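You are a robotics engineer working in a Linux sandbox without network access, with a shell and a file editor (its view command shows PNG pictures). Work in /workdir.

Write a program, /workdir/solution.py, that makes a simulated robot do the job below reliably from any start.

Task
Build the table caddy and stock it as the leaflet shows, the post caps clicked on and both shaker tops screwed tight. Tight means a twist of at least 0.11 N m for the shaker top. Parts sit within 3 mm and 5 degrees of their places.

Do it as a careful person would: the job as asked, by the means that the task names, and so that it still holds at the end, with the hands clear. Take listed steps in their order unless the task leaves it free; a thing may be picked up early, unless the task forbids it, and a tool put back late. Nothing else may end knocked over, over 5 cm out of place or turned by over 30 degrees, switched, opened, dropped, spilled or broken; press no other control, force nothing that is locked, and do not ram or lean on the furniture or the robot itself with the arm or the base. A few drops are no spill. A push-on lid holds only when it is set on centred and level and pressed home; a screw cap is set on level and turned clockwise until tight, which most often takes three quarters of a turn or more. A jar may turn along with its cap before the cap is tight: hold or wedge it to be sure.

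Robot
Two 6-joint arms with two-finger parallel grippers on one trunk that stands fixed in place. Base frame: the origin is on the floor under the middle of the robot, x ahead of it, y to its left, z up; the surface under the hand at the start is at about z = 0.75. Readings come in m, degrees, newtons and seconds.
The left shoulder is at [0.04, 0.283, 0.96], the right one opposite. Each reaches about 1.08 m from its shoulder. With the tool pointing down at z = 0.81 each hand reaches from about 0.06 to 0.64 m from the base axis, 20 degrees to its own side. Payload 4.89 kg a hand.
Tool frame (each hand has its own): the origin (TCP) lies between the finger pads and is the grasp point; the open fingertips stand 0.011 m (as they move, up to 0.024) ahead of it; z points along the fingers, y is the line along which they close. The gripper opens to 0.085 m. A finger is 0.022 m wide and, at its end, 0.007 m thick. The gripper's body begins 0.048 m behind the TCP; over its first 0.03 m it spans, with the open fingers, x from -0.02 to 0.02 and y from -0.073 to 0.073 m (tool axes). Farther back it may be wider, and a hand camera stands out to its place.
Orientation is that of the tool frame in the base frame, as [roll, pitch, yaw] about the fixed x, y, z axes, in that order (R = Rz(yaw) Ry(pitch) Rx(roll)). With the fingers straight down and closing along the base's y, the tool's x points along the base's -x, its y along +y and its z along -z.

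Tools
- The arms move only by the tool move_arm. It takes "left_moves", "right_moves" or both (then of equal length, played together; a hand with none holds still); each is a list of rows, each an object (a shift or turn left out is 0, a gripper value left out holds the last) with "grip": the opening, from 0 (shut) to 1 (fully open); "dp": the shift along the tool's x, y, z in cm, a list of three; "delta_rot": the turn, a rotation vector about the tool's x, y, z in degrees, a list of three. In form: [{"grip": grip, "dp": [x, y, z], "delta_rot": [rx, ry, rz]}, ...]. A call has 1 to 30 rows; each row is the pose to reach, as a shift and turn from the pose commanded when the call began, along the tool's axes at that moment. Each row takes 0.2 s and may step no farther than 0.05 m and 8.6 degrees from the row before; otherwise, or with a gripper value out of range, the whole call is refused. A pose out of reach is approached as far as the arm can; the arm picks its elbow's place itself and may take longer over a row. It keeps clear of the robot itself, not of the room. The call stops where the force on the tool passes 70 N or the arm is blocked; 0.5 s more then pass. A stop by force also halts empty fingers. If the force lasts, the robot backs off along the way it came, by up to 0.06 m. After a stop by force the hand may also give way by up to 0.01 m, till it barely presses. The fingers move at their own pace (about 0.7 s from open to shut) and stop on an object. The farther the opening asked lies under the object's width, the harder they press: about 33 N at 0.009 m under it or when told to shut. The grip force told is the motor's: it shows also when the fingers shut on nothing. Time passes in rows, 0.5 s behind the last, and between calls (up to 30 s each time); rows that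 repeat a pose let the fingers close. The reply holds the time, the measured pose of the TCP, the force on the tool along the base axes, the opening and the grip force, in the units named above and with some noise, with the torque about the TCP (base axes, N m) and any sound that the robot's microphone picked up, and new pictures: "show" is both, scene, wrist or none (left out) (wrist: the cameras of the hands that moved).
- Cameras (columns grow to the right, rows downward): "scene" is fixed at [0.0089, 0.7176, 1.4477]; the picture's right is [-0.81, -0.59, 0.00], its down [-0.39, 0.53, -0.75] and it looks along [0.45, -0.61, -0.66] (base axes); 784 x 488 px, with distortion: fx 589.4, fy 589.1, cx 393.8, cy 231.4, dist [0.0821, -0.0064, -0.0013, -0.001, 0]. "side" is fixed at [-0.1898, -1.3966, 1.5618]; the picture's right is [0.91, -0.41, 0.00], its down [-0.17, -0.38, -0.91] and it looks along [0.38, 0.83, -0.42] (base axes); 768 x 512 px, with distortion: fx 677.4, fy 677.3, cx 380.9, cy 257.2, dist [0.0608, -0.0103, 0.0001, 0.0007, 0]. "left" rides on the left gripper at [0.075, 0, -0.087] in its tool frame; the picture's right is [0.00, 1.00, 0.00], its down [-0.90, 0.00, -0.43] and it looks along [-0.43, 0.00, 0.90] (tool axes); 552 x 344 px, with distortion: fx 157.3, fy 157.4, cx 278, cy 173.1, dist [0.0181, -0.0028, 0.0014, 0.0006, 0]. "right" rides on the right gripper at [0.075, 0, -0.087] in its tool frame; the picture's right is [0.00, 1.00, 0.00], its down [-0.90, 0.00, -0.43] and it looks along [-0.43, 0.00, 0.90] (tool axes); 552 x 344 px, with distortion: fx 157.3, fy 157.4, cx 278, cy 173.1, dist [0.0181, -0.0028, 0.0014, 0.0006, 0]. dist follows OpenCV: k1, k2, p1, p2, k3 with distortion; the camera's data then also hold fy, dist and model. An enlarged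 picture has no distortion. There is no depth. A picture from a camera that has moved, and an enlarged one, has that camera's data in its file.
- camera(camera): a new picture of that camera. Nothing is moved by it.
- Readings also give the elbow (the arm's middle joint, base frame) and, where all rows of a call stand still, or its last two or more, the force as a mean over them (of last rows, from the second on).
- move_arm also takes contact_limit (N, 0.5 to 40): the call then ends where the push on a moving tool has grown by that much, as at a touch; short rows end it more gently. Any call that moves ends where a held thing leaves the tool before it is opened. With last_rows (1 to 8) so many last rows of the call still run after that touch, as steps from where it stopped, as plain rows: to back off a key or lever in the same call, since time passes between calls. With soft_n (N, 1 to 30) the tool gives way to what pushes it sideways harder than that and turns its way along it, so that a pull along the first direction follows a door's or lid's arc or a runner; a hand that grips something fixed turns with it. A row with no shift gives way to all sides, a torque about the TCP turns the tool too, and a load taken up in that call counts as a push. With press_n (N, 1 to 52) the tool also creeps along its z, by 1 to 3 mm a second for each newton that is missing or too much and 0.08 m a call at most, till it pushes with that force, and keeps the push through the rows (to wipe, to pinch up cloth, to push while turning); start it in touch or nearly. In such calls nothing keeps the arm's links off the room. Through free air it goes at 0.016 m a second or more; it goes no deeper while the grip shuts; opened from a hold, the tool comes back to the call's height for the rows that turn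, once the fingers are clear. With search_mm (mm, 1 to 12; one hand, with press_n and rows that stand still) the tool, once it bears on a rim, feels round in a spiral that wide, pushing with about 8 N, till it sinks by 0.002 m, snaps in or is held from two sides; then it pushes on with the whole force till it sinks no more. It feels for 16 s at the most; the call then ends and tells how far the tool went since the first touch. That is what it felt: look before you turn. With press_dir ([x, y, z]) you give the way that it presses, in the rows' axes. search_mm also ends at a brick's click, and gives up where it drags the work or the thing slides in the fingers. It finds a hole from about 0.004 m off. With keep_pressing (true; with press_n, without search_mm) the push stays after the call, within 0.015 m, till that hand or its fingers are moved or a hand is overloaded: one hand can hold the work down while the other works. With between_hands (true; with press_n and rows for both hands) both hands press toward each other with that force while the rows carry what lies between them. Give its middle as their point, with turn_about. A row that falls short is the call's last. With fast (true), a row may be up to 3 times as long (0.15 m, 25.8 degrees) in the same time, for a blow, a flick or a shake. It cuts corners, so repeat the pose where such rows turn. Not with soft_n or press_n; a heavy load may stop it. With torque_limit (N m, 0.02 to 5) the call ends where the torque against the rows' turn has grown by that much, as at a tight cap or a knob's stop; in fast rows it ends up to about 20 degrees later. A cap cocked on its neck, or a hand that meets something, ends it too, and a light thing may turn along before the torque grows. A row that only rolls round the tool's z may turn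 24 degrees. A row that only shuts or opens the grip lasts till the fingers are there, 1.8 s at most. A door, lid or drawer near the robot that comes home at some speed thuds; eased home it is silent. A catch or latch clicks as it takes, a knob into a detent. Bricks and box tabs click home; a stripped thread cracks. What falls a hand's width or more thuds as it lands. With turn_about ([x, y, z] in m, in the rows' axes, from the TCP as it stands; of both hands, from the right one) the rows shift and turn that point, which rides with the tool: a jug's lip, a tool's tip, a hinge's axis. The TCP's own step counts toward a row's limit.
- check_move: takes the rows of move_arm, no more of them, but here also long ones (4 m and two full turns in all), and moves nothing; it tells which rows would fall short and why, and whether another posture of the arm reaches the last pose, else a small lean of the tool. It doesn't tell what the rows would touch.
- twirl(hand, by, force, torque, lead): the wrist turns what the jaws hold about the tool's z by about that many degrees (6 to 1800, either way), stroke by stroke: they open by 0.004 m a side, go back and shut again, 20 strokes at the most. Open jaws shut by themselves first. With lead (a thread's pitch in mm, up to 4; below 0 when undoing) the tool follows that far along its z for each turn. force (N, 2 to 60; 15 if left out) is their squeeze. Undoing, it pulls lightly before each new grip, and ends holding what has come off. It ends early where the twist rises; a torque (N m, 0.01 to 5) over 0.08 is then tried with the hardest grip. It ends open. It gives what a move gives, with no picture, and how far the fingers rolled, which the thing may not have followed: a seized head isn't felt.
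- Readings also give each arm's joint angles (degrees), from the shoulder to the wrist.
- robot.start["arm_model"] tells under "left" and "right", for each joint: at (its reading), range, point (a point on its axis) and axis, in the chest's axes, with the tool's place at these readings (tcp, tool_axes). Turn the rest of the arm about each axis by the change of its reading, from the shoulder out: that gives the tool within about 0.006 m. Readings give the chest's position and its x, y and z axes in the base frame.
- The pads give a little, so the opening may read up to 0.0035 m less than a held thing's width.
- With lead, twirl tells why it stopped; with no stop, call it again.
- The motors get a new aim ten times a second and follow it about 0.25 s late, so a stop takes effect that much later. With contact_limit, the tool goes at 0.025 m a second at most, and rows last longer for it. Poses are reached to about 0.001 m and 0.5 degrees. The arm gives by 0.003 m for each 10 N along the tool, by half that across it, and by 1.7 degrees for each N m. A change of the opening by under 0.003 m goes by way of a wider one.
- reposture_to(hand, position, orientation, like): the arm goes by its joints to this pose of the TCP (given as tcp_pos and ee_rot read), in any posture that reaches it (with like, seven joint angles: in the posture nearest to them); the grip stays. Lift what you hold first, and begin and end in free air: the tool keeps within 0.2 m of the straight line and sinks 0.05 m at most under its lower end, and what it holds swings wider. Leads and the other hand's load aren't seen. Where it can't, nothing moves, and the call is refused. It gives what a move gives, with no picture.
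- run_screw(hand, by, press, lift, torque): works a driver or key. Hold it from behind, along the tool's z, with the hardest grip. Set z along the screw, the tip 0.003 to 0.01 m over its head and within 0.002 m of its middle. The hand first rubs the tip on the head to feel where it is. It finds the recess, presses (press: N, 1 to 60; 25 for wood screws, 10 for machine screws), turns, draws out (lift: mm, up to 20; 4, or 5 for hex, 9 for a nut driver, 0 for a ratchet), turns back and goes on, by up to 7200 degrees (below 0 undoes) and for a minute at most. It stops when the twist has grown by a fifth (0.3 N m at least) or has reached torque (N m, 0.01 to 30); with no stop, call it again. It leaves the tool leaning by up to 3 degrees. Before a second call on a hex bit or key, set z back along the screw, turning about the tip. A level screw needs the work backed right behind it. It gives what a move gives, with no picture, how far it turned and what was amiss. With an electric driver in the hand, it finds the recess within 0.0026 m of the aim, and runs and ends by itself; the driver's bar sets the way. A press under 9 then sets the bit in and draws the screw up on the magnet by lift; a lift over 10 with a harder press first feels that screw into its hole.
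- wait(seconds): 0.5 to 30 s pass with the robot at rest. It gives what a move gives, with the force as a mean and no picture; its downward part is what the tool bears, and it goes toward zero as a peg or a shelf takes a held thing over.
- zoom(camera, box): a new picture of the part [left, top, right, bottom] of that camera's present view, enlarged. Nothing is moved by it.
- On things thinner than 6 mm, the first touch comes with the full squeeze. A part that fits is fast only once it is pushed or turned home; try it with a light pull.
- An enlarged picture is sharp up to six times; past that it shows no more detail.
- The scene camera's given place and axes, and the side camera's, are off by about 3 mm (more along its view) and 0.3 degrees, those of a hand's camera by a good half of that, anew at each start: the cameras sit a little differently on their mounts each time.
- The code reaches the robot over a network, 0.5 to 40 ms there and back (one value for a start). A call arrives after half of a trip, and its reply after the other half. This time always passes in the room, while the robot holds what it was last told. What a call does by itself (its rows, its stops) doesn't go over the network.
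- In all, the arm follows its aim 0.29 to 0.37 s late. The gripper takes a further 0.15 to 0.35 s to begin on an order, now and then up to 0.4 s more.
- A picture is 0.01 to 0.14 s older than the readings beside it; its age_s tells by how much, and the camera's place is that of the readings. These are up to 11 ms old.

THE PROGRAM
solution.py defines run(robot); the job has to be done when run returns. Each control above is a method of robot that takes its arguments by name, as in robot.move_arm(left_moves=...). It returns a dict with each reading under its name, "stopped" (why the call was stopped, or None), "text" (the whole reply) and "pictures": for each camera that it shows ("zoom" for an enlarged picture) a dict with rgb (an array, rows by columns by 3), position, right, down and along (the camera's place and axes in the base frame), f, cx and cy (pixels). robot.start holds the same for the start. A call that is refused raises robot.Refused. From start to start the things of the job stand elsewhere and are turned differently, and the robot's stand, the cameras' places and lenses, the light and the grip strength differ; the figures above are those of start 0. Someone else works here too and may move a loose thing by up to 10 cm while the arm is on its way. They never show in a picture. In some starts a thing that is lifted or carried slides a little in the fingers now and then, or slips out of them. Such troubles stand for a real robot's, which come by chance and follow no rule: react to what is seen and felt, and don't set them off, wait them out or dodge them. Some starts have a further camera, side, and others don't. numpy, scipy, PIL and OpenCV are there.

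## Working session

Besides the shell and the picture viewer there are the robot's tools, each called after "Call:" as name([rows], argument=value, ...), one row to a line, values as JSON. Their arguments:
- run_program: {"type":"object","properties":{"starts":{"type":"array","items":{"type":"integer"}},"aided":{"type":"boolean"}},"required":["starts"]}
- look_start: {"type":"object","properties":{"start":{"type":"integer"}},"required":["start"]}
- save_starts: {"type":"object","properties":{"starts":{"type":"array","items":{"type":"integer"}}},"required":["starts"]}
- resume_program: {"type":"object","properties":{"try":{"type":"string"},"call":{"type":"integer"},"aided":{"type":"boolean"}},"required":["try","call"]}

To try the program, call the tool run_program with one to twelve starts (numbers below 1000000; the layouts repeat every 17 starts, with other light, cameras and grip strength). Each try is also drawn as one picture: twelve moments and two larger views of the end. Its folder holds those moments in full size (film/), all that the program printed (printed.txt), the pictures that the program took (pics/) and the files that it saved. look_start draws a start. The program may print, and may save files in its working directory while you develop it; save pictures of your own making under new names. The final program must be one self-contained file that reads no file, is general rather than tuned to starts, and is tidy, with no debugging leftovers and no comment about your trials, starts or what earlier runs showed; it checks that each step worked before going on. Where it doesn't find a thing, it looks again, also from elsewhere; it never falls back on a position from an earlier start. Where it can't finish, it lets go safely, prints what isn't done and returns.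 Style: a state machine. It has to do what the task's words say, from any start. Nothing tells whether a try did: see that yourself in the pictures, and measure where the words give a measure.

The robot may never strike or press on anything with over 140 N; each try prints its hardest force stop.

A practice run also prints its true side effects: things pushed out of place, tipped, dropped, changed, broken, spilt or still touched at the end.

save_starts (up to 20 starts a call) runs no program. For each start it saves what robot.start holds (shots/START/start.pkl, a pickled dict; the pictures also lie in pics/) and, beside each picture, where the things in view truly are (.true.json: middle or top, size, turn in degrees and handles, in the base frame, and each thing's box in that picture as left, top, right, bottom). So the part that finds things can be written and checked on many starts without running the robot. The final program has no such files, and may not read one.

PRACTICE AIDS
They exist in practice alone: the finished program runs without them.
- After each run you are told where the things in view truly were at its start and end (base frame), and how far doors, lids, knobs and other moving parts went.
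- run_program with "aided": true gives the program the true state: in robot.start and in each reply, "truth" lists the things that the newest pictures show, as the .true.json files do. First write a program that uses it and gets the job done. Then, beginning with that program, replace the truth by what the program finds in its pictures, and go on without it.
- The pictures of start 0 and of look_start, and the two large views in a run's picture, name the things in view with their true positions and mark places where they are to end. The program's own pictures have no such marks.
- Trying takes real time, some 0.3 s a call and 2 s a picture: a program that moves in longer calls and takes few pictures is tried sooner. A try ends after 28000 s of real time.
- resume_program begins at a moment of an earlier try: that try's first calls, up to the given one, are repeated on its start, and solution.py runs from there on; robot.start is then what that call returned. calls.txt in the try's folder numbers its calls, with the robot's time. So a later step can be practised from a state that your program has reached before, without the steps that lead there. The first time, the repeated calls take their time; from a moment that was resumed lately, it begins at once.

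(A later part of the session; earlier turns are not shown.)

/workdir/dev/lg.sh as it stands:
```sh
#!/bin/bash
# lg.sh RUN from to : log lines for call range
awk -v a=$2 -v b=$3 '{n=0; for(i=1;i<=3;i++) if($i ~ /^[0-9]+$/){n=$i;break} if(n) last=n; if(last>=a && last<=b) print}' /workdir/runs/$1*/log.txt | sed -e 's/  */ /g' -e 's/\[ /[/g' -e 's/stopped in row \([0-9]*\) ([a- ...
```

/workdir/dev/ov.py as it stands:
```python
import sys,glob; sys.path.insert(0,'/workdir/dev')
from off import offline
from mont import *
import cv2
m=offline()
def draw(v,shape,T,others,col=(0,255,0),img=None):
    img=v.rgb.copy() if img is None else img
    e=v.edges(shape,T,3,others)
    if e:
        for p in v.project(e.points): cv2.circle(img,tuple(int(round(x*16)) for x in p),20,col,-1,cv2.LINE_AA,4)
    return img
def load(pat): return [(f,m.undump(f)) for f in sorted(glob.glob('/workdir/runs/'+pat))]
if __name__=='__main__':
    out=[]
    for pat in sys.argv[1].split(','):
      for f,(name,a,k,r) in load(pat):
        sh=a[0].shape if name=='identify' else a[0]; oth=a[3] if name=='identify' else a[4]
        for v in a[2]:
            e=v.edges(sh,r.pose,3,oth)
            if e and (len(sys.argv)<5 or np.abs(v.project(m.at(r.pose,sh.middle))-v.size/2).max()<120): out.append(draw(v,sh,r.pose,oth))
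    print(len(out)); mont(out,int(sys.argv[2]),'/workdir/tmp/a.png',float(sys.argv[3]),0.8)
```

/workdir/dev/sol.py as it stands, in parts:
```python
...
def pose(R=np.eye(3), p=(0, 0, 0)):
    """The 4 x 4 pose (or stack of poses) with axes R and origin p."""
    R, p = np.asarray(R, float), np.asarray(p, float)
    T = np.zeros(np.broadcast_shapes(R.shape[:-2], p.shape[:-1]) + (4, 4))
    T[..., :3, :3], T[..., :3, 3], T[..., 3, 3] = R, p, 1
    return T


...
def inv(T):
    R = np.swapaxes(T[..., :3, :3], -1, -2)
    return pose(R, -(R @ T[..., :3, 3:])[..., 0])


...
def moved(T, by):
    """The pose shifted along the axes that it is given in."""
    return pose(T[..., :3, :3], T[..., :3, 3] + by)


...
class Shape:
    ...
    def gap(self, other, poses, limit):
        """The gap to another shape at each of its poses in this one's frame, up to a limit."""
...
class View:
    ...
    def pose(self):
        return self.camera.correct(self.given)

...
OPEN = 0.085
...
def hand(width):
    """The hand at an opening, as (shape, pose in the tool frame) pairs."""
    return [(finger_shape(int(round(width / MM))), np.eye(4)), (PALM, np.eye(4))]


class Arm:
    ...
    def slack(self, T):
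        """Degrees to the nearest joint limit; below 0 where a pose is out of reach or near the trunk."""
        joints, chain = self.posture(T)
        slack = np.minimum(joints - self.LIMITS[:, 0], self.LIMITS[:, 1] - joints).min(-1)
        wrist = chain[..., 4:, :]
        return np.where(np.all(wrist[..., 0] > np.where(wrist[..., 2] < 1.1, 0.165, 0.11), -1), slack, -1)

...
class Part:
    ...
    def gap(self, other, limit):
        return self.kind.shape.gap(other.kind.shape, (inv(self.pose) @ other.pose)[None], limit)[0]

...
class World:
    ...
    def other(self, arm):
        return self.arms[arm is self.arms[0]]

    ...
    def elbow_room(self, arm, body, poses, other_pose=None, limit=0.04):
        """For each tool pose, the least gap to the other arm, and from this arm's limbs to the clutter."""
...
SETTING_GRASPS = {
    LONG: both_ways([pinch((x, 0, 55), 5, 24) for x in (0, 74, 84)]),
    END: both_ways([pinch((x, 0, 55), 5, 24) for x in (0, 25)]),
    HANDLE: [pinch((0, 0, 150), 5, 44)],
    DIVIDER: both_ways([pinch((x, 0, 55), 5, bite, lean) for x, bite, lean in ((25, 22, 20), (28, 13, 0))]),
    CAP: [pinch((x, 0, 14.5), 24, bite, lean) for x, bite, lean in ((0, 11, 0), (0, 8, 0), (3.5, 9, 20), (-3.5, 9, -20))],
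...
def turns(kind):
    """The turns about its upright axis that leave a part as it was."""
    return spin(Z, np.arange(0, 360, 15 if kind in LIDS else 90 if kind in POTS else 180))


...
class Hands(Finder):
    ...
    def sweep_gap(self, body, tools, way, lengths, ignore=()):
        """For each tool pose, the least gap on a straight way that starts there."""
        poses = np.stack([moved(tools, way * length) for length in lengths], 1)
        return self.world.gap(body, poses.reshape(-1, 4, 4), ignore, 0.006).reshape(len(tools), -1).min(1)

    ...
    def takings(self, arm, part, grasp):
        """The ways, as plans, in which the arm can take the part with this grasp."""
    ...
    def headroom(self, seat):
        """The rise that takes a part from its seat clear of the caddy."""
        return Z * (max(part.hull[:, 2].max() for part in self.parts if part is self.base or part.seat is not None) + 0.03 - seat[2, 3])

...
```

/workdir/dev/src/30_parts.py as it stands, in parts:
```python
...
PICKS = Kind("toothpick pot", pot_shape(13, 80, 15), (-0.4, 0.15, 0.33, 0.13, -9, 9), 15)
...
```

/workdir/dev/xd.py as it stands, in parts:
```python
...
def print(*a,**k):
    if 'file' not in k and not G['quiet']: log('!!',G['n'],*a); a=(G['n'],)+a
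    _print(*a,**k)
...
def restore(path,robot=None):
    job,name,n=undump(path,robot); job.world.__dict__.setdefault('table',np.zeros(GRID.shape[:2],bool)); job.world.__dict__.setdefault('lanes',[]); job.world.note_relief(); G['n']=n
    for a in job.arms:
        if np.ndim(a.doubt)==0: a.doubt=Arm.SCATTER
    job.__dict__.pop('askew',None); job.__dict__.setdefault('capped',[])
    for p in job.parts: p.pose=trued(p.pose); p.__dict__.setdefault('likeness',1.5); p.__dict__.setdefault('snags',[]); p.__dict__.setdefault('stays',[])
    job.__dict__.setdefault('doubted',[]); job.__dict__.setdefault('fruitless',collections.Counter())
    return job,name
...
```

View /workdir/runs/055_start169/film/10_1019s.png

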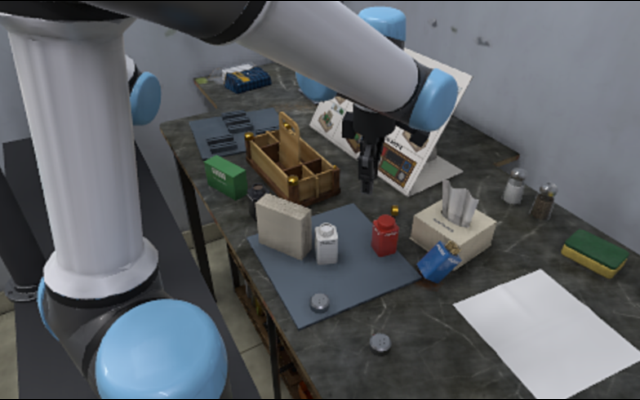

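```bash
cd /workdir && sed -n 60,143p dev/src/20_shape.py; cat dev/xd.py | head -70; for d in runs/055_start*; do echo $d $(head -1 $d/log.txt | cut -c1-30) $(stat -c %y $d/ck | cut -c12-19) $(stat -c %y $d/solution.py | cut -c12-19) $(stat -c %y $d/log.txt | cut -c12-19); done
```

```text
            if np.cross(normals[k - 1], normals[k])[1] < -0.9:
                self.edge(start - Y * thickness / 2, start + Y * thickness / 2, normals[k - 1], normals[k], radius)

    def add(self, other, T):
        """Join another shape, at a pose that is turned by whole quarter turns only."""
        R, samples = T[:3, :3], np.array(other._samples)
        self._samples += list(np.hstack([apply(T, samples[:, :3]), *(samples[:, k:k + 3] @ R.T for k in (3, 6, 9)), samples[:, 12:]]))
        self.solids += [(at(T, centre), np.abs(R) @ half, corner) for centre, half, corner in other.solids]

    def finish(self):
        samples = np.array(self._samples)
        self.core, self.along, self.a, self.b = (samples[:, k:k + 3] for k in (0, 3, 6, 9))
        self.radius, self.outward = samples[:, 12], unit(self.a + self.b)
        self.skin = self.core + self.radius[:, None] * self.outward
        self.low = np.min([centre - half for centre, half, _ in self.solids], 0)
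        self.high = np.max([centre + half for centre, half, _ in self.solids], 0)
        self.middle, self.reach = (self.low + self.high) / 2, norm(self.high - self.low) / 2
        self.hull = self.skin[ConvexHull(self.skin).vertices]
        self.probes = np.vstack([self._frame_of(*solid) for solid in self.solids]).astype(np.float32)
        return self

    def _frame_of(self, centre, half, corner):
        """Points along the twelve edges of a solid."""
        lines = [np.linspace(-h, h, 2 + int(2 * h / MM / max(4, self.spacing))) for h in half]
        points = np.vstack([np.stack(np.meshgrid(*(line if j == k else line[[0, -1]] for j, line in enumerate(lines))), -1).reshape(-1, 3)
                            for k in range(3)])
        inner = np.clip(points[:, :2], corner - half[:2], half[:2] - corner)
        points[:, :2] = inner + corner * unit(points[:, :2] - inner)
        return centre + points

    def distance(self, points):
        """The signed distance of points (in the shape's frame) from its solids."""
        best = np.full(points.shape[:-1], np.inf, np.float32)
        for centre, half, corner in self.solids:
            x, y, z = (np.abs(points[..., k] - np.float32(centre[k])) - np.float32(half[k] - corner * (k < 2))
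                       for k in range(3))
            side = np.hypot(np.maximum(x, 0), np.maximum(y, 0)) + np.minimum(np.maximum(x, y), 0) - np.float32(corner)
            best = np.minimum(best, np.hypot(np.maximum(side, 0), np.maximum(z, 0)) + np.minimum(np.maximum(side, z), 0))
        return best

    def nearest(self, points, limit):
        """For each set of points, its least distance from the solids, up to a limit."""
        near = np.all((points > self.low - limit) & (points < self.high + limit), -1)
        distances = np.full(near.shape, limit, np.float32)
        distances[near] = self.distance(points[near])
        return np.minimum(distances.min(-1), limit)

    def gap(self, other, poses, limit):
        """The gap to another shape at each of its poses in this one's frame, up to a limit."""
        gaps, back = np.full(len(poses), limit), inv(poses)
        near = (self.distance(at(poses, other.middle)) < other.reach + limit) & (other.distance(at(back, self.middle)) < self.reach + limit)
        if near.any():
            gaps[near] = np.minimum(self.nearest(apply(poses[near].astype(np.float32), other.probes), limit),
                                    other.nearest(apply(back[near].astype(np.float32), self.probes), limit))
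        return gaps

    def hides(self, eye, points):
        """Which of the points the solids hide from the eye."""
        hidden = np.zeros(len(points), bool)
        ray = eye - points
        ray = np.where(np.abs(ray) < 1e-9, 1e-9, ray)
        for centre, half, corner in self.solids:
            start, half = points - centre, half - 0.2 * MM
            first, second = (-half - start) / ray, (half - start) / ray
            enter, leave = np.minimum(first, second).max(1), np.maximum(first, second).min(1)
            if corner:
                r = math.hypot(half[0] - corner, half[1] - corner) + corner - 0.3 * MM
                a, b = np.sum(ray[:, :2] ** 2, 1), np.sum(start[:, :2] * ray[:, :2], 1)
                root = np.sqrt(np.maximum(b * b - a * (np.sum(start[:, :2] ** 2, 1) - r * r), 0))
                enter, leave = np.maximum(enter, (-b - root) / a), np.minimum(leave, (-b + root) / a)
            hidden |= np.maximum(enter, 0) < np.minimum(leave, 1)
        return hidden

    def contour(self, eye):
        """Edge points as the eye sees them, their normals, which show, and which are outline."""
        sight = eye - self.core
        front_a, front_b = (np.sum(n * sight, 1) > self.radius for n in (self.a, self.b))
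        grazing = unit(np.cross(self.along, sight))
        grazing *= np.sign(np.sum(grazing * self.outward, 1))[:, None]
        outline = front_a != front_b
        normals = np.where(outline[:, None], grazing, self.outward)
        points = self.core + self.radius[:, None] * normals
        return points, normals, outline | (front_a & front_b & (self.radius < 2.5 * MM)), outline

import pickle, time, glob, io, os, sys, gzip, traceback
np.set_printoptions(precision=2,suppress=True,linewidth=200)
def desc(T): return '(%.1f %.1f %.1f) yaw %.1f tilt %.1f'%(*(T[:3,3]*1000),heading(T),tilt(T))
def upright(x,y,z,yaw): return shift(x,y,z)@spin(Z,yaw)
def rel(A,B):
    D=inv(A)@B; return 'd=(%.1f %.1f %.1f) r=(%.1f %.1f %.1f)'%(*(D[:3,3]*1e3),*np.degrees(turn_between(np.eye(4),D)))
def fm(a): return 'F=%s M=%s w=%.1f'%(a.force,a.moment,a.width*1e3)
def said(L): return ' | '.join(s for s in L.readings['text'].split('\n') if not s.startswith(('left_','right_','clock','chest','left joints','right joints')))[:300]
G={'n':0,'t0':time.time(),'link':None,'quiet':False}
def log(*a):
    if G['quiet']: return print(*a)
    with open('log.txt','a') as f: print(*a,file=f)
_print=print
def print(*a,**k):
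    if 'file' not in k and not G['quiet']: log('!!',G['n'],*a); a=(G['n'],)+a
    _print(*a,**k)
_call=Link.call
def call(self,name,**k):
    G['n']+=1; G['link']=self; r=_call(self,name,**k)
    for s in r['text'].splitlines():
        if s.startswith('heard'): log('!! sound',G['n'],s)
    return r
Link.call=call
STATIC={k:v for k,v in globals().items() if isinstance(v,(Kind,Shape))}
STATIC.update({k+'.shape':v.shape for k,v in list(STATIC.items()) if isinstance(v,Kind)})
STATIC.update({'seat%d_%d'%(i,j):s for i,st in enumerate(STEPS) for j,(k,s) in enumerate(st)})
CLASSES={k:v for k,v in globals().items() if isinstance(v,type) and v.__module__==Kind.__module__}
def dump(path,obj,extra={}):
    ids={id(v):k for k,v in {**STATIC,**CLASSES}.items()}; ids.update(extra)
    class P(pickle.Pickler):
        def persistent_id(self,o):
            if isinstance(o,Shape) and id(o) not in ids: return next((('finger',w) for w in FING if FING[w] is o),None)
            return ids.get(id(o))
    os.makedirs(os.path.dirname(path),exist_ok=True)
    with gzip.open(path,'wb',1) as f: P(f).dump(obj)
FING={}
_fs=finger_shape
def finger_shape(w): FING[w]=_fs(w); return FING[w]
def undump(path,robot=None):
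    G['dir']=os.path.dirname(os.path.dirname(path))
    class U(pickle.Unpickler):
        def persistent_load(self,k): return finger_shape(k[1]) if isinstance(k,tuple) else {'robot':robot,'none':None,**STATIC,**CLASSES}[k]
    return U(gzip.open(path,'rb')).load()
_vi=View.__init__
def vi(self,*a,**k): _vi(self,*a,**k); self.n=G['n']-G.get('n0',0)*0
View.__init__=vi
View.__getstate__=lambda self:{k:v for k,v in self.__dict__.items() if k not in('rgb','tone','hues','grain','_maps')}
PICS={}
def picfile(v):
    import json
    if G['dir'] not in PICS:
        fs=glob.glob(G['dir']+'/pics/*zoom.json'); js=[json.load(open(f)) for f in fs]
        PICS[G['dir']]=(fs,np.array([[*np.array(j['position'])*1e3,j['f'],j['cx'],j['cy'],int(os.path.basename(f).split('_')[0])*1e-3] for j,f in zip(js,fs)]))
    fs,K=PICS[G['dir']]; v.file=fs[np.abs(K-[*v.given[:3,3]*1e3,v.focal,*v.centre,v.n*1e-3]).sum(1).argmin()][:-4]+'png'; return v.file
def vs(self,d):
    from PIL import Image
    self.__dict__.update(d); self._maps={}; self.rgb=np.array(Image.open(picfile(self)).convert('RGB'))
    self.tone=cv2.GaussianBlur(np.sqrt(self.rgb.astype(np.float32)+8),(0,0),0.8)
View.__setstate__=vs
_play=Arm.play
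def play(self,poses,width=None,**o):
    want=poses[-1]; L=self.link; ok='exc'
    try: ok=_play(self,poses,width,**o); return ok
    finally: log('   ',G['n'],'%.1f'%L.readings['clock'],self.name[0],len(poses),'' if width is None else 'w%.0f'%(width*1e3),' '.join('%s=%.3g'%(k[:7],v) for k,v in o.items()),ok,(self.tcp[:3,3]*1e3).round(1),'err',((self.tcp-want)[:3,3]*1e3).round(1),np.degrees(turn_between(want,self.tcp)).round(1),fm(self),said(L)[:140])
Arm.play=play
def kname(sh): return ([k for k,v in STATIC.items() if v is sh or isinstance(v,Shape) and v.core.shape==sh.core.shape and np.allclose(v.core,sh.core)]+['BASE.shape'])[0][:-6] if not any(v is sh for v in STATIC.values()) else [k for k,v in STATIC.items() if v is sh][0][:-6]
Shape.__getstate__=lambda self:{k:v for k,v in self.__dict__.items() if k not in('_samples','probes')}
def recorded(name):
    f=globals()[name]
    def g(*a,**k):
runs/055_start165 == 0 survey 0s real 0 cpu 1 13:46:13 13:13:30 13:46:17
runs/055_start166 == 0 survey 0s real 0 cpu 1 13:46:59 13:14:10 13:47:06
runs/055_start167 == 0 survey 0s real 0 cpu 1 13:44:59 13:13:30 13:45:02
runs/055_start168 == 0 survey 0s real 0 cpu 1 13:45:32 13:13:32 13:45:36
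runs/055_start169 == 0 survey 0s real 0 cpu 1 13:39:29 13:13:34 13:39:45
runs/055_start170 == 0 survey 0s real 0 cpu 1 13:50:37 13:14:14 13:50:41
runs/055_start171 == 0 survey 0s real 0 cpu 1 13:47:55 13:14:19 13:47:58
runs/055_start172 == 0 survey 0s real 0 cpu 1 13:44:43 13:15:04 13:44:47
runs/055_start173 == 0 survey 0s real 0 cpu 1 13:47:23 13:15:00 13:47:27
runs/055_start175 == 0 survey 0s real 1 cpu 1 13:46:05 13:15:03 13:46:10
runs/055_start176 == 0 survey 0s real 1 cpu 1 13:19:30 13:15:02 13:22:07
runs/055_start180 == 0 survey 0s real 0 cpu 1 13:45:37 13:14:17 13:45:42
```

```bash
cd /workdir && bash dev/lg.sh 055_start171 660 850 170 | grep -v "^ [0-9]* [0-9.]* [lr] " | cut -c1-170; bash dev/lg.sh 055_start170 935 1093 170 | grep -v "^ [0-9]* [0-9.]* [lr] " | cut -c1-170 | grep -v "still_there\|^== .* \(choose\|take\|carry\)"
```

```text
 > 666 match_caddy BASE sup 0.59 n 2391 d=(0.1 -0.4 0.1) r=(-0.0 0.0 -0.0) (390.3 -8.3 749.6) yaw -166.9 tilt 0.0 
 > 666 examine SALT sup 0.68 n 331 d=(-0.8 0.2 1.0) r=(-0.1 -0.0 0.3) (467.5 35.7 768.6) yaw -166.6 tilt 0.1 
 > 666 examine CHILLI sup 0.45 n 296 d=(0.1 0.8 0.6) r=(-0.1 0.0 -0.3) (478.4 -15.0 768.1) yaw -167.2 tilt 0.1 
 > 666 examine PEPPER sup 0.51 n 424 d=(0.6 -0.8 0.5) r=(0.1 0.0 0.5) (301.6 -1.8 768.1) yaw -166.4 tilt 0.1 
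 > 666 examine PICKS sup 0.44 n 291 d=(0.3 1.3 1.1) r=(0.0 0.0 6.8) (313.9 -53.7 768.7) yaw -160.1 tilt 0.0 
== 666 adjust 1017s real 1358 cpu 100 
== 666 inspect 1017s real 1359 cpu 101 
 > 680 match_caddy BASE sup 0.58 n 2415 d=(-0.6 -0.0 -0.0) r=(0.0 -0.0 0.0) (390.9 -8.1 749.5) yaw -166.9 tilt 0.0 
 > 680 examine SALT sup 0.77 n 372 d=(-0.7 0.3 0.6) r=(-0.0 0.1 0.2) (468.0 35.9 768.1) yaw -166.6 tilt 0.1 
 > 680 examine CHILLI sup 0.51 n 307 d=(0.1 1.1 0.4) r=(0.0 0.0 -0.6) (479.1 -15.0 768.0) yaw -167.5 tilt 0.0 
 > 680 examine PEPPER sup 0.66 n 453 d=(1.0 -0.9 0.6) r=(0.1 0.1 0.2) (301.8 -1.7 768.1) yaw -166.7 tilt 0.1 
 > 680 examine PICKS sup 0.64 n 303 d=(0.6 0.5 0.7) r=(0.0 -0.0 0.0) (314.1 -52.8 768.3) yaw -166.8 tilt 0.0 
== 680 choose 1025s real 1372 cpu 104 
== 680 take 1025s real 1372 cpu 104 shaker top
 > seize shaker top right cost 3.2 open 49 tool (345.9 -433.6 776.5) yaw -136.8 tilt 157.5 grasp (-8.4 0.0 26.9) yaw 0.0 tilt 157.5
 > 682 still_there TOP sup 0.89 n 99 d=(-0.3 -0.1 -0.1) r=(-0.0 0.0 -0.0) (340.1 -439.5 749.5) yaw 133.2 tilt 0.0 
== 686 carry 1043s real 1386 cpu 105 shaker top
 > 687 refit_load TOP sup 0.69 n 98 d=(-1.4 0.1 -1.0) r=(-0.2 3.6 1.2) (351.4 -438.4 796.8) yaw -135.5 tilt 3.7 
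== 691 choose 1052s real 1395 cpu 106 shaker top
== 691 take 1052s real 1395 cpu 106 shaker top
 > seize shaker top left cost 5.4 open 49 tool (296.2 -255.2 786.4) yaw 146.5 tilt 180.0 grasp (0.0 0.0 29.6) yaw 180.0 tilt 180.0
 > 694 still_there TOP sup 0.67 n 128 d=(-0.0 0.2 0.1) r=(0.0 -0.0 0.7) (296.4 -255.1 757.0) yaw -62.7 tilt 0.1 
== 701 carry 1071s real 1408 cpu 107 shaker top
== 702 fit 1076s real 1414 cpu 107 shaker top
 > 703 still_there BASE sup 0.66 n 613 d=(0.3 0.3 0.3) r=(-0.1 -0.0 0.1) (390.7 -8.5 749.8) yaw -166.8 tilt 0.1 
 > 704 refit_load TOP sup 0.73 n 111 d=(-0.2 0.0 2.1) r=(-0.0 -0.2 0.0) (468.3 35.4 920.6) yaw -84.1 tilt 0.2 
 > 705 examine SALT sup 0.82 n 128 d=(-0.4 0.6 1.1) r=(-0.0 -0.0 0.2) (467.9 35.5 768.6) yaw -166.7 tilt 0.0 
== 712 screw 1089s real 1431 cpu 108 shaker top
== 744 choose 1172s real 1574 cpu 108 shaker top
== 744 take 1172s real 1574 cpu 108 shaker top
 > 748 study TOP sup 0.60 n 270 d=(0.6 0.3 0.1) r=(0.2 -0.0 -24.9) (423.9 -340.3 756.6) yaw -144.9 tilt 0.0 col 0.61
 > seize shaker top right cost 2.8 open 49 tool (423.9 -340.3 786.1) yaw -114.9 tilt 180.0 grasp (0.0 0.0 29.6) yaw 180.0 tilt 180.0
 > 750 still_there TOP sup 0.76 n 127 d=(0.1 -0.1 0.1) r=(0.0 0.0 -0.3) (423.7 -340.3 756.7) yaw -145.2 tilt 0.0 
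== 757 carry 1189s real 1591 cpu 109 shaker top
== 759 fit 1197s real 1605 cpu 110 shaker top
 > 762 match_caddy BASE sup 0.41 n 1116 d=(0.7 1.7 0.1) r=(0.0 -0.0 0.5) (390.6 -9.9 749.6) yaw -166.4 tilt 0.0 
 > 764 refit_load TOP sup 0.69 n 187 d=(-0.2 -0.1 1.2) r=(0.0 0.3 -0.0) (302.8 -3.1 918.8) yaw 35.6 tilt 0.4 
 > 766 examine PEPPER sup 0.57 n 261 d=(0.7 -0.2 0.5) r=(0.1 -0.1 1.5) (301.8 -5.0 768.1) yaw -164.8 tilt 0.1 
== 773 screw 1213s real 1637 cpu 111 shaker top
== 804 choose 1296s real 1779 cpu 112 shaker top
== 804 inspect 1296s real 1779 cpu 112 
 > 819 match_caddy BASE sup 0.47 n 2517 d=(-0.0 0.4 0.0) r=(0.0 -0.0 0.2) (390.7 -10.3 749.6) yaw -166.2 tilt 0.0 
 > 819 examine DIVIDER sup 0.81 n 119 d=(0.2 -0.1 -0.1) r=(0.0 0.0 -2.9) (333.8 -24.5 767.5) yaw -79.1 tilt 0.0 
 > 819 examine DIVIDER sup 0.81 n 134 d=(0.4 -0.2 -0.5) r=(0.0 -0.0 0.5) (447.4 3.3 767.1) yaw -75.6 tilt 0.0 
 > 819 examine CHILLI sup 0.51 n 361 d=(0.3 2.8 0.3) r=(0.0 0.0 -1.2) (479.1 -17.7 768.0) yaw -167.4 tilt 0.0 
 > 819 examine PICKS sup 0.59 n 232 d=(0.3 3.1 1.4) r=(-0.0 -0.0 -0.4) (315.3 -58.4 769.1) yaw -166.6 tilt 0.0 
 > 819 examine SHAKER sup 0.69 n 583 d=(-1.5 -0.4 -0.1) r=(-0.1 -0.1 1.5) (467.9 35.5 767.6) yaw -164.7 tilt 0.1 
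 > 819 examine SHAKER sup 0.55 n 654 d=(0.0 -1.5 0.1) r=(-0.1 0.0 -1.5) (302.2 -4.2 767.7) yaw -167.6 tilt 0.1 
== 819 adjust 1304s real 1797 cpu 116 
 > seize chilli pot right cost 6.0 open 55 tool (479.1 -17.7 847.6) yaw 102.6 tilt 180.0 grasp (0.0 0.0 79.6) yaw 180.0 tilt 180.0
 > 821 still_there CHILLI sup 0.57 n 108 d=(-0.1 -0.3 0.2) r=(-0.0 0.0 0.3) (479.1 -17.4 768.1) yaw -167.0 tilt 0.1 
== 828 inspect 1325s real 1823 cpu 117 
 > 842 match_caddy BASE sup 0.48 n 2774 d=(0.2 0.1 0.1) r=(-0.0 0.0 -0.2) (390.6 -10.5 749.7) yaw -166.3 tilt 0.0 
 > 842 examine DIVIDER sup 0.87 n 135 d=(0.6 0.1 -0.2) r=(0.0 0.0 -2.6) (333.9 -24.8 767.5) yaw -78.9 tilt 0.0 
 > 842 examine DIVIDER sup 0.77 n 230 d=(0.3 -0.2 -0.4) r=(0.0 0.0 0.7) (447.4 3.0 767.3) yaw -75.6 tilt 0.0 
 > 842 examine CHILLI sup 0.57 n 403 d=(-0.8 0.4 0.2) r=(-0.1 0.0 0.2) (479.5 -15.6 767.9) yaw -166.2 tilt 0.1 
 > 842 examine PICKS sup 0.66 n 206 d=(0.0 3.1 0.5) r=(-0.0 -0.1 0.1) (315.4 -58.3 768.2) yaw -166.2 tilt 0.1 
 > 842 examine SHAKER sup 0.74 n 535 d=(-1.8 -0.4 0.3) r=(-0.0 0.0 1.5) (468.2 35.1 768.0) yaw -164.9 tilt 0.0 
 > 842 examine SHAKER sup 0.72 n 433 d=(-0.2 -0.6 -0.1) r=(0.2 -0.0 -1.5) (302.6 -4.9 767.6) yaw -167.8 tilt 0.2 
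== 842 choose 1329s real 1838 cpu 121 
== 842 take 1329s real 1838 cpu 121 sugar carton
 > seize sugar carton right cost 1.5 open 53 tool (453.1 -254.4 828.1) yaw 90.1 tilt 134.9 grasp (59.3 0.0 70.1) yaw 180.0 tilt 135.0
 > 844 still_there CARTON sup 0.82 n 62 d=(-0.1 -0.1 -0.1) r=(-0.0 -0.1 -0.1) (452.7 -195.1 757.9) yaw 90.1 tilt 0.2 
== 847 carry 1348s real 1855 cpu 124 sugar carton
 > 848 refit_load CARTON sup 0.61 n 78 d=(-0.5 0.2 -0.7) r=(0.0 0.1 0.2) (452.3 -195.1 882.5) yaw -89.5 tilt 0.2 
== 936 inspect 1496s real 1964 cpu 124 
 > 950 match_caddy BASE sup 0.51 n 2208 d=(0.1 0.5 0.2) r=(-0.0 -0.0 -0.0) (450.4 130.4 750.2) yaw -102.4 tilt 0.0 
 > 950 examine DIVIDER sup 0.82 n 108 d=(1.0 0.4 -0.2) r=(0.0 -0.0 0.3) (439.0 73.4 768.0) yaw -12.1 tilt 0.0 
 > 950 examine DIVIDER sup 0.68 n 133 d=(0.9 0.2 -0.2) r=(0.0 -0.0 0.2) (464.0 187.5 768.0) yaw -12.3 tilt 0.0 
 > 950 examine CHILLI sup 0.55 n 352 d=(0.7 -0.0 0.5) r=(-0.1 0.1 0.5) (493.4 206.6 768.7) yaw -101.9 tilt 0.1 
 > 950 examine PICKS sup 0.61 n 330 d=(2.0 -0.8 0.6) r=(0.0 -0.0 -2.6) (456.0 40.6 768.8) yaw -105.0 tilt 0.1 
 > 950 examine SHAKER sup 0.70 n 746 d=(-0.8 -0.1 0.3) r=(-0.1 -0.0 0.0) (443.7 219.1 768.5) yaw -102.4 tilt 0.1 
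 > 950 examine SHAKER sup 0.67 n 772 d=(2.4 0.4 0.1) r=(0.0 0.0 12.3) (407.1 51.1 768.4) yaw -90.1 tilt 0.0 
== 950 adjust 1501s real 1976 cpu 128 
 > seize toothpick pot left cost 4.7 open 55 tool (456.0 40.8 848.4) yaw 165.0 tilt 179.9 grasp (0.0 0.0 79.6) yaw 180.0 tilt 180.0
 > seize shaker left cost 2.6 open 49 tool (407.1 51.1 864.2) yaw -165.1 tilt 180.0 grasp (0.0 0.0 95.8) yaw -165.0 tilt 180.0
== 964 inspect 1536s real 2007 cpu 129 
 > 978 match_caddy BASE sup 0.53 n 2554 d=(-0.1 -0.2 -0.0) r=(0.0 0.0 0.1) (450.3 130.5 750.2) yaw -102.3 tilt 0.0 
 > 978 examine DIVIDER sup 0.89 n 122 d=(0.5 0.0 -1.3) r=(-0.0 -0.0 0.1) (438.2 73.3 767.0) yaw -12.3 tilt 0.0 
 > 978 examine DIVIDER sup 0.75 n 147 d=(0.6 0.2 -0.8) r=(-0.0 0.0 -0.0) (463.4 187.7 767.4) yaw -12.4 tilt 0.0 
 > 978 examine CHILLI sup 0.45 n 358 d=(0.7 1.0 0.8) r=(0.0 -0.0 -1.5) (494.1 206.6 769.0) yaw -103.8 tilt 0.0 
 > 978 examine PICKS sup 0.49 n 247 d=(0.4 0.2 -0.1) r=(0.1 0.0 -0.7) (457.4 42.2 768.1) yaw -103.0 tilt 0.1 
 > 978 examine SHAKER sup 0.67 n 560 d=(-1.1 -0.0 0.1) r=(-0.1 0.1 -0.3) (443.5 219.5 768.2) yaw -102.6 tilt 0.1 
 > 978 examine SHAKER sup 0.59 n 629 d=(0.4 -0.2 -0.3) r=(0.1 -0.1 -0.2) (407.0 53.1 767.9) yaw -102.5 tilt 0.2 
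 > seize sugar carton right cost 4.8 open 53 tool (371.2 -65.4 835.5) yaw -16.4 tilt 171.2 grasp (59.0 0.0 78.1) yaw 180.0 tilt 171.2
== 987 fit 1567s real 2036 cpu 133 sugar carton
 > 988 refit_load CARTON sup 0.41 n 54 d=(-0.7 -0.3 0.0) r=(0.1 -1.0 0.3) (424.3 136.6 947.4) yaw 77.9 tilt 3.1 
== 999 inspect 1590s real 2058 cpu 135 
 > 1008 match_caddy BASE sup 0.51 n 2877 d=(-0.3 -0.2 -0.2) r=(-0.0 -0.0 -0.0) (450.2 130.8 750.0) yaw -102.4 tilt 0.0 
 > 1008 examine CARTON sup 0.86 n 89 d=(-7.2 -0.1 -0.1) r=(0.0 -0.1 -2.1) (425.0 143.6 767.9) yaw -104.5 tilt 0.1 
== 1008 adjust 1602s real 2069 cpu 138 
== 1014 inspect 1620s real 2083 cpu 138 
 > 1022 match_caddy BASE sup 0.52 n 2717 d=(-0.1 -0.2 -0.1) r=(0.0 0.0 0.0) (450.0 130.9 749.9) yaw -102.4 tilt 0.0 
 > 1022 examine CARTON sup 0.78 n 105 d=(-2.3 0.3 0.4) r=(0.0 0.2 -0.7) (424.2 138.9 768.4) yaw -103.0 tilt 0.1 
== 1022 adjust 1625s real 2090 cpu 140 
== 1028 inspect 1641s real 2103 cpu 140 
 > 1036 match_caddy BASE sup 0.52 n 2716 d=(0.1 -0.1 -0.1) r=(-0.0 -0.0 -0.0) (449.9 130.9 749.9) yaw -102.4 tilt 0.0 
 > 1036 examine CARTON sup 0.80 n 103 d=(-0.4 0.6 0.4) r=(0.0 0.1 -0.3) (424.0 137.0 768.3) yaw -102.7 tilt 0.1 
 > seize napkin wad right cost 4.7 open 52 tool (525.5 -156.0 862.1) yaw -89.8 tilt 169.4 grasp (60.1 0.0 104.3) yaw 0.0 tilt 169.5
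== 1047 fit 1670s real 2124 cpu 142 napkin wad
 > 1050 match_caddy BASE sup 0.49 n 1497 d=(0.2 0.1 0.0) r=(-0.0 -0.0 -0.1) (449.9 130.7 749.9) yaw -102.5 tilt 0.0 
 > 1052 refit_load WAD sup 0.54 n 232 d=(0.6 0.0 -0.8) r=(-0.6 -0.3 -0.6) (476.9 124.5 944.4) yaw -102.9 tilt 2.3 
== 1063 inspect 1694s real 2145 cpu 143 
 > 1073 match_caddy BASE sup 0.47 n 2646 d=(-0.2 -0.1 -0.0) r=(0.0 0.0 0.1) (449.9 130.8 749.9) yaw -102.4 tilt 0.0 
 > 1073 examine WAD sup 0.56 n 228 d=(2.2 -1.1 0.3) r=(-0.1 -0.0 -0.4) (474.9 123.1 768.2) yaw -102.7 tilt 0.1 
 > 1073 examine CARTON sup 0.82 n 166 d=(-0.4 0.8 -0.2) r=(0.0 -0.2 -0.5) (424.1 136.9 767.7) yaw -102.9 tilt 0.2 
== 1073 adjust 1700s real 2153 cpu 145 
== 1080 inspect 1719s real 2173 cpu 147 
 > 1090 match_caddy BASE sup 0.51 n 2512 d=(-0.2 0.3 0.0) r=(0.0 0.0 0.1) (450.2 131.0 749.9) yaw -102.3 tilt 0.0 
 > 1090 examine WAD sup 0.52 n 233 d=(1.0 -0.1 1.0) r=(-0.1 -0.1 -0.2) (476.5 124.2 769.0) yaw -102.5 tilt 0.1 
 > 1090 examine CARTON sup 0.79 n 164 d=(-0.5 0.8 0.5) r=(0.0 0.2 -0.4) (424.4 137.2 768.4) yaw -102.7 tilt 0.2 
== 1090 stop 1724s real 2182 cpu 148 
!! 1093 The caddy is built and stocked.
END 1731s real 2186 cpu 148 base (450.2 131.0 749.9) yaw -102.3 tilt 0.0
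 final divider d=(0.5 0.0 -1.3) r=(-0.0 -0.0 0.1)
 final divider d=(0.6 0.2 -0.8) r=(-0.0 0.0 -0.0)
 final end board d=(0.2 0.1 -0.2) r=(0.0 -0.0 -0.0)
 final end board d=(-0.5 -0.3 0.1) r=(-0.2 0.0 0.0)
 final long board d=(-0.3 0.0 0.6) r=(0.2 -0.1 0.0)
 final long board d=(-0.4 0.2 0.3) r=(0.0 -0.0 0.0)
 final handle d=(0.4 0.4 0.3) r=(0.1 -0.1 0.1)
 final sugar carton d=(-0.5 0.8 0.5) r=(0.0 0.2 -0.4)
 final napkin wad d=(1.0 -0.1 1.0) r=(-0.1 -0.1 -0.2)
 final shaker d=(-1.1 -0.0 0.1) r=(-0.1 0.1 -0.3)
 final toothpick pot d=(0.4 0.2 -0.1) r=(0.1 0.0 -0.7)
 final shaker d=(0.4 -0.2 -0.3) r=(0.1 -0.1 -0.2)
 final post cap d=(0.0 0.0 -0.0) r=(-0.0 0.0 0.0)
 final post cap d=(0.0 -0.0 -0.0) r=(-0.0 0.0 0.0)
 final post cap d=(-0.0 0.0 -0.0) r=(-0.0 0.0 0.0)
 final post cap d=(-0.0 -0.0 -0.0) r=(-0.0 0.0 0.0)
 final chilli pot d=(0.7 1.0 0.8) r=(0.0 -0.0 -1.5)
```

```bash
cd /workdir && sed -n 1,20p dev/src/30_parts.py && cat > tmp/t28.py <<'E'
import sys,glob; sys.path.insert(0,'dev')
import ov; m=ov.m
globals().update({k:v for k,v in m.__dict__.items() if not k.startswith('__') and k!='print'})
np.set_printoptions(precision=1,suppress=True,linewidth=200)
job,_=restore(glob.glob('runs/055_start171/ck/0819_adjust*')[0]); W=job.world
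part=[q for q in job.parts if q.kind is PICKS][0]; seat=job.base.pose@part.seat
for arm in job.arms:
    for grasp in SETTING_GRASPS[PICKS][::2]:
        for name,P in (('seat',seat),('now',part.pose)):
            tools=P@turns(PICKS)@grasp.tool
            sl=np.minimum(arm.slack(tools), arm.slack(moved(tools, job.headroom(seat))))
            el=W.elbow_room(arm,hand(OPEN),tools,W.other(arm).parking)
            g=job.sweep_gap(hand(grasp.width + 0.004), tools, Z, np.arange(0, 0.1, 0.016), [part])
            g2=job.sweep_gap(hand(grasp.width + 0.007), tools, Z, np.arange(0, 0.1, 0.016))
            print(arm.name,name,'slack',sl,'elbow',el*1e3,'gap',g*1e3,g2*1e3,'takings',len(job.takings(arm,part,grasp)))
tools=part.pose@turns(PICKS)@SETTING_GRASPS[PICKS][0].tool
for q in job.parts:
    g=np.min([q.kind.shape.gap(s,inv(q.pose)@tools,0.01) for s,_ in hand(0.0478)],0)
    if g.min()<0.004: print(q.kind.name,g*1e3)
print(W.gap(hand(0.0478),tools,job.parts)*1e3)
E
python3 tmp/t28.py
```

```text
# ------------------------------------------------------------ the kit's parts

POST = (114, 54.5)
FLOOR, WALL, STUD = 18, 73, 81
SHOULDER, TIGHT, NECK = 64.3, 66.2, 78
MAT_TOP = 8 * MM
CORNERS = list(itertools.product((-1, 1), repeat=2))


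def seat(x, y, z=FLOOR, yaw=0):
    return shift(x * MM, y * MM, z * MM) @ spin(Z, yaw)


def base_shape():
    shape = Shape()
    shape.block((-125, -65.8, 0), (125, 65.8, FLOOR), corner=1, radius=1, ends=(1,))
    for a, b in CORNERS:
        for u0, v0, u1, v1 in [(-4.25, -4.25, 9, 9), (-9, 3, -4.25, 9), (3, -9, 9, -4.25), (-9, -9, -3, -3)]:
left seat slack [41.3 41.3 41.3 18.8] elbow [40. 40. 40. 40.] gap [-1.1  1.9 -1.1  1.9] [-2.3  2.4 -2.3  2.4] takings 2
left now slack [41.9 41.9 41.9 19. ] elbow [40. 40. 40. 40.] gap [2.1 3.  2.1 3. ] [0.6 3.1 0.6 3.1] takings 2
left seat slack [41.2 41.8 41.5 18.9] elbow [40. 40. 40. 40.] gap [-1.   1.9 -1.1  0.1] [-2.3  2.4 -2.3  0.1] takings 1
left now slack [41.8 42.4 42.  19.1] elbow [40. 40. 40. 40.] gap [2.2 0.  2.1 3.3] [0.7 0.1 0.6 3.4] takings 1
left seat slack [39.2 50.1 44.  21.2] elbow [40. 40. 40. 40.] gap [ -1.2   0.1  -1.2 -13.3] [ -2.3   0.6  -2.6 -13.3] takings 0
left now slack [39.7 50.7 44.6 21.4] elbow [40. 40. 40. 40.] gap [  0.3  -1.   -0.5 -10.6] [  0.7  -0.7  -0.5 -10.6] takings 0
right seat slack [13.7 26.4 26.4 26.4] elbow [40. 40. 40. 40.] gap [-1.1  1.9 -1.1  1.9] [-2.3  2.4 -2.3  2.4] takings 2
right now slack [13.7 26.1 26.1 26.1] elbow [40. 40. 40. 40.] gap [2.1 3.  2.1 3. ] [0.6 3.1 0.6 3.1] takings 2
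right seat slack [13.9 26.1 26.7 26.7] elbow [40. 40. 40. 40.] gap [-1.   1.9 -1.1  0.1] [-2.3  2.4 -2.3  0.1] takings 1
right now slack [13.9 25.8 26.5 26.4] elbow [40. 40. 40. 40.] gap [2.2 0.  2.1 3.3] [0.7 0.1 0.6 3.4] takings 1
right seat slack [16.3 21.3 33.1 31.8] elbow [40. 40. 40. 40.] gap [ -1.2   0.1  -1.2 -13.3] [ -2.3   0.6  -2.6 -13.3] takings 0
right now slack [16.3 21.  32.8 31.6] elbow [40. 40. 40. 40.] gap [  0.3  -1.   -0.5 -10.6] [  0.7  -0.7  -0.5 -10.6] takings 0
end board [10.   3.8 10.   3.8]
toothpick pot [3.6 3.6 3.6 3.6]
shaker [ 0.6 10.   0.6 10. ]
post cap [6.2 3.1 6.2 3.1]
[30. 30. 30. 30.]
```

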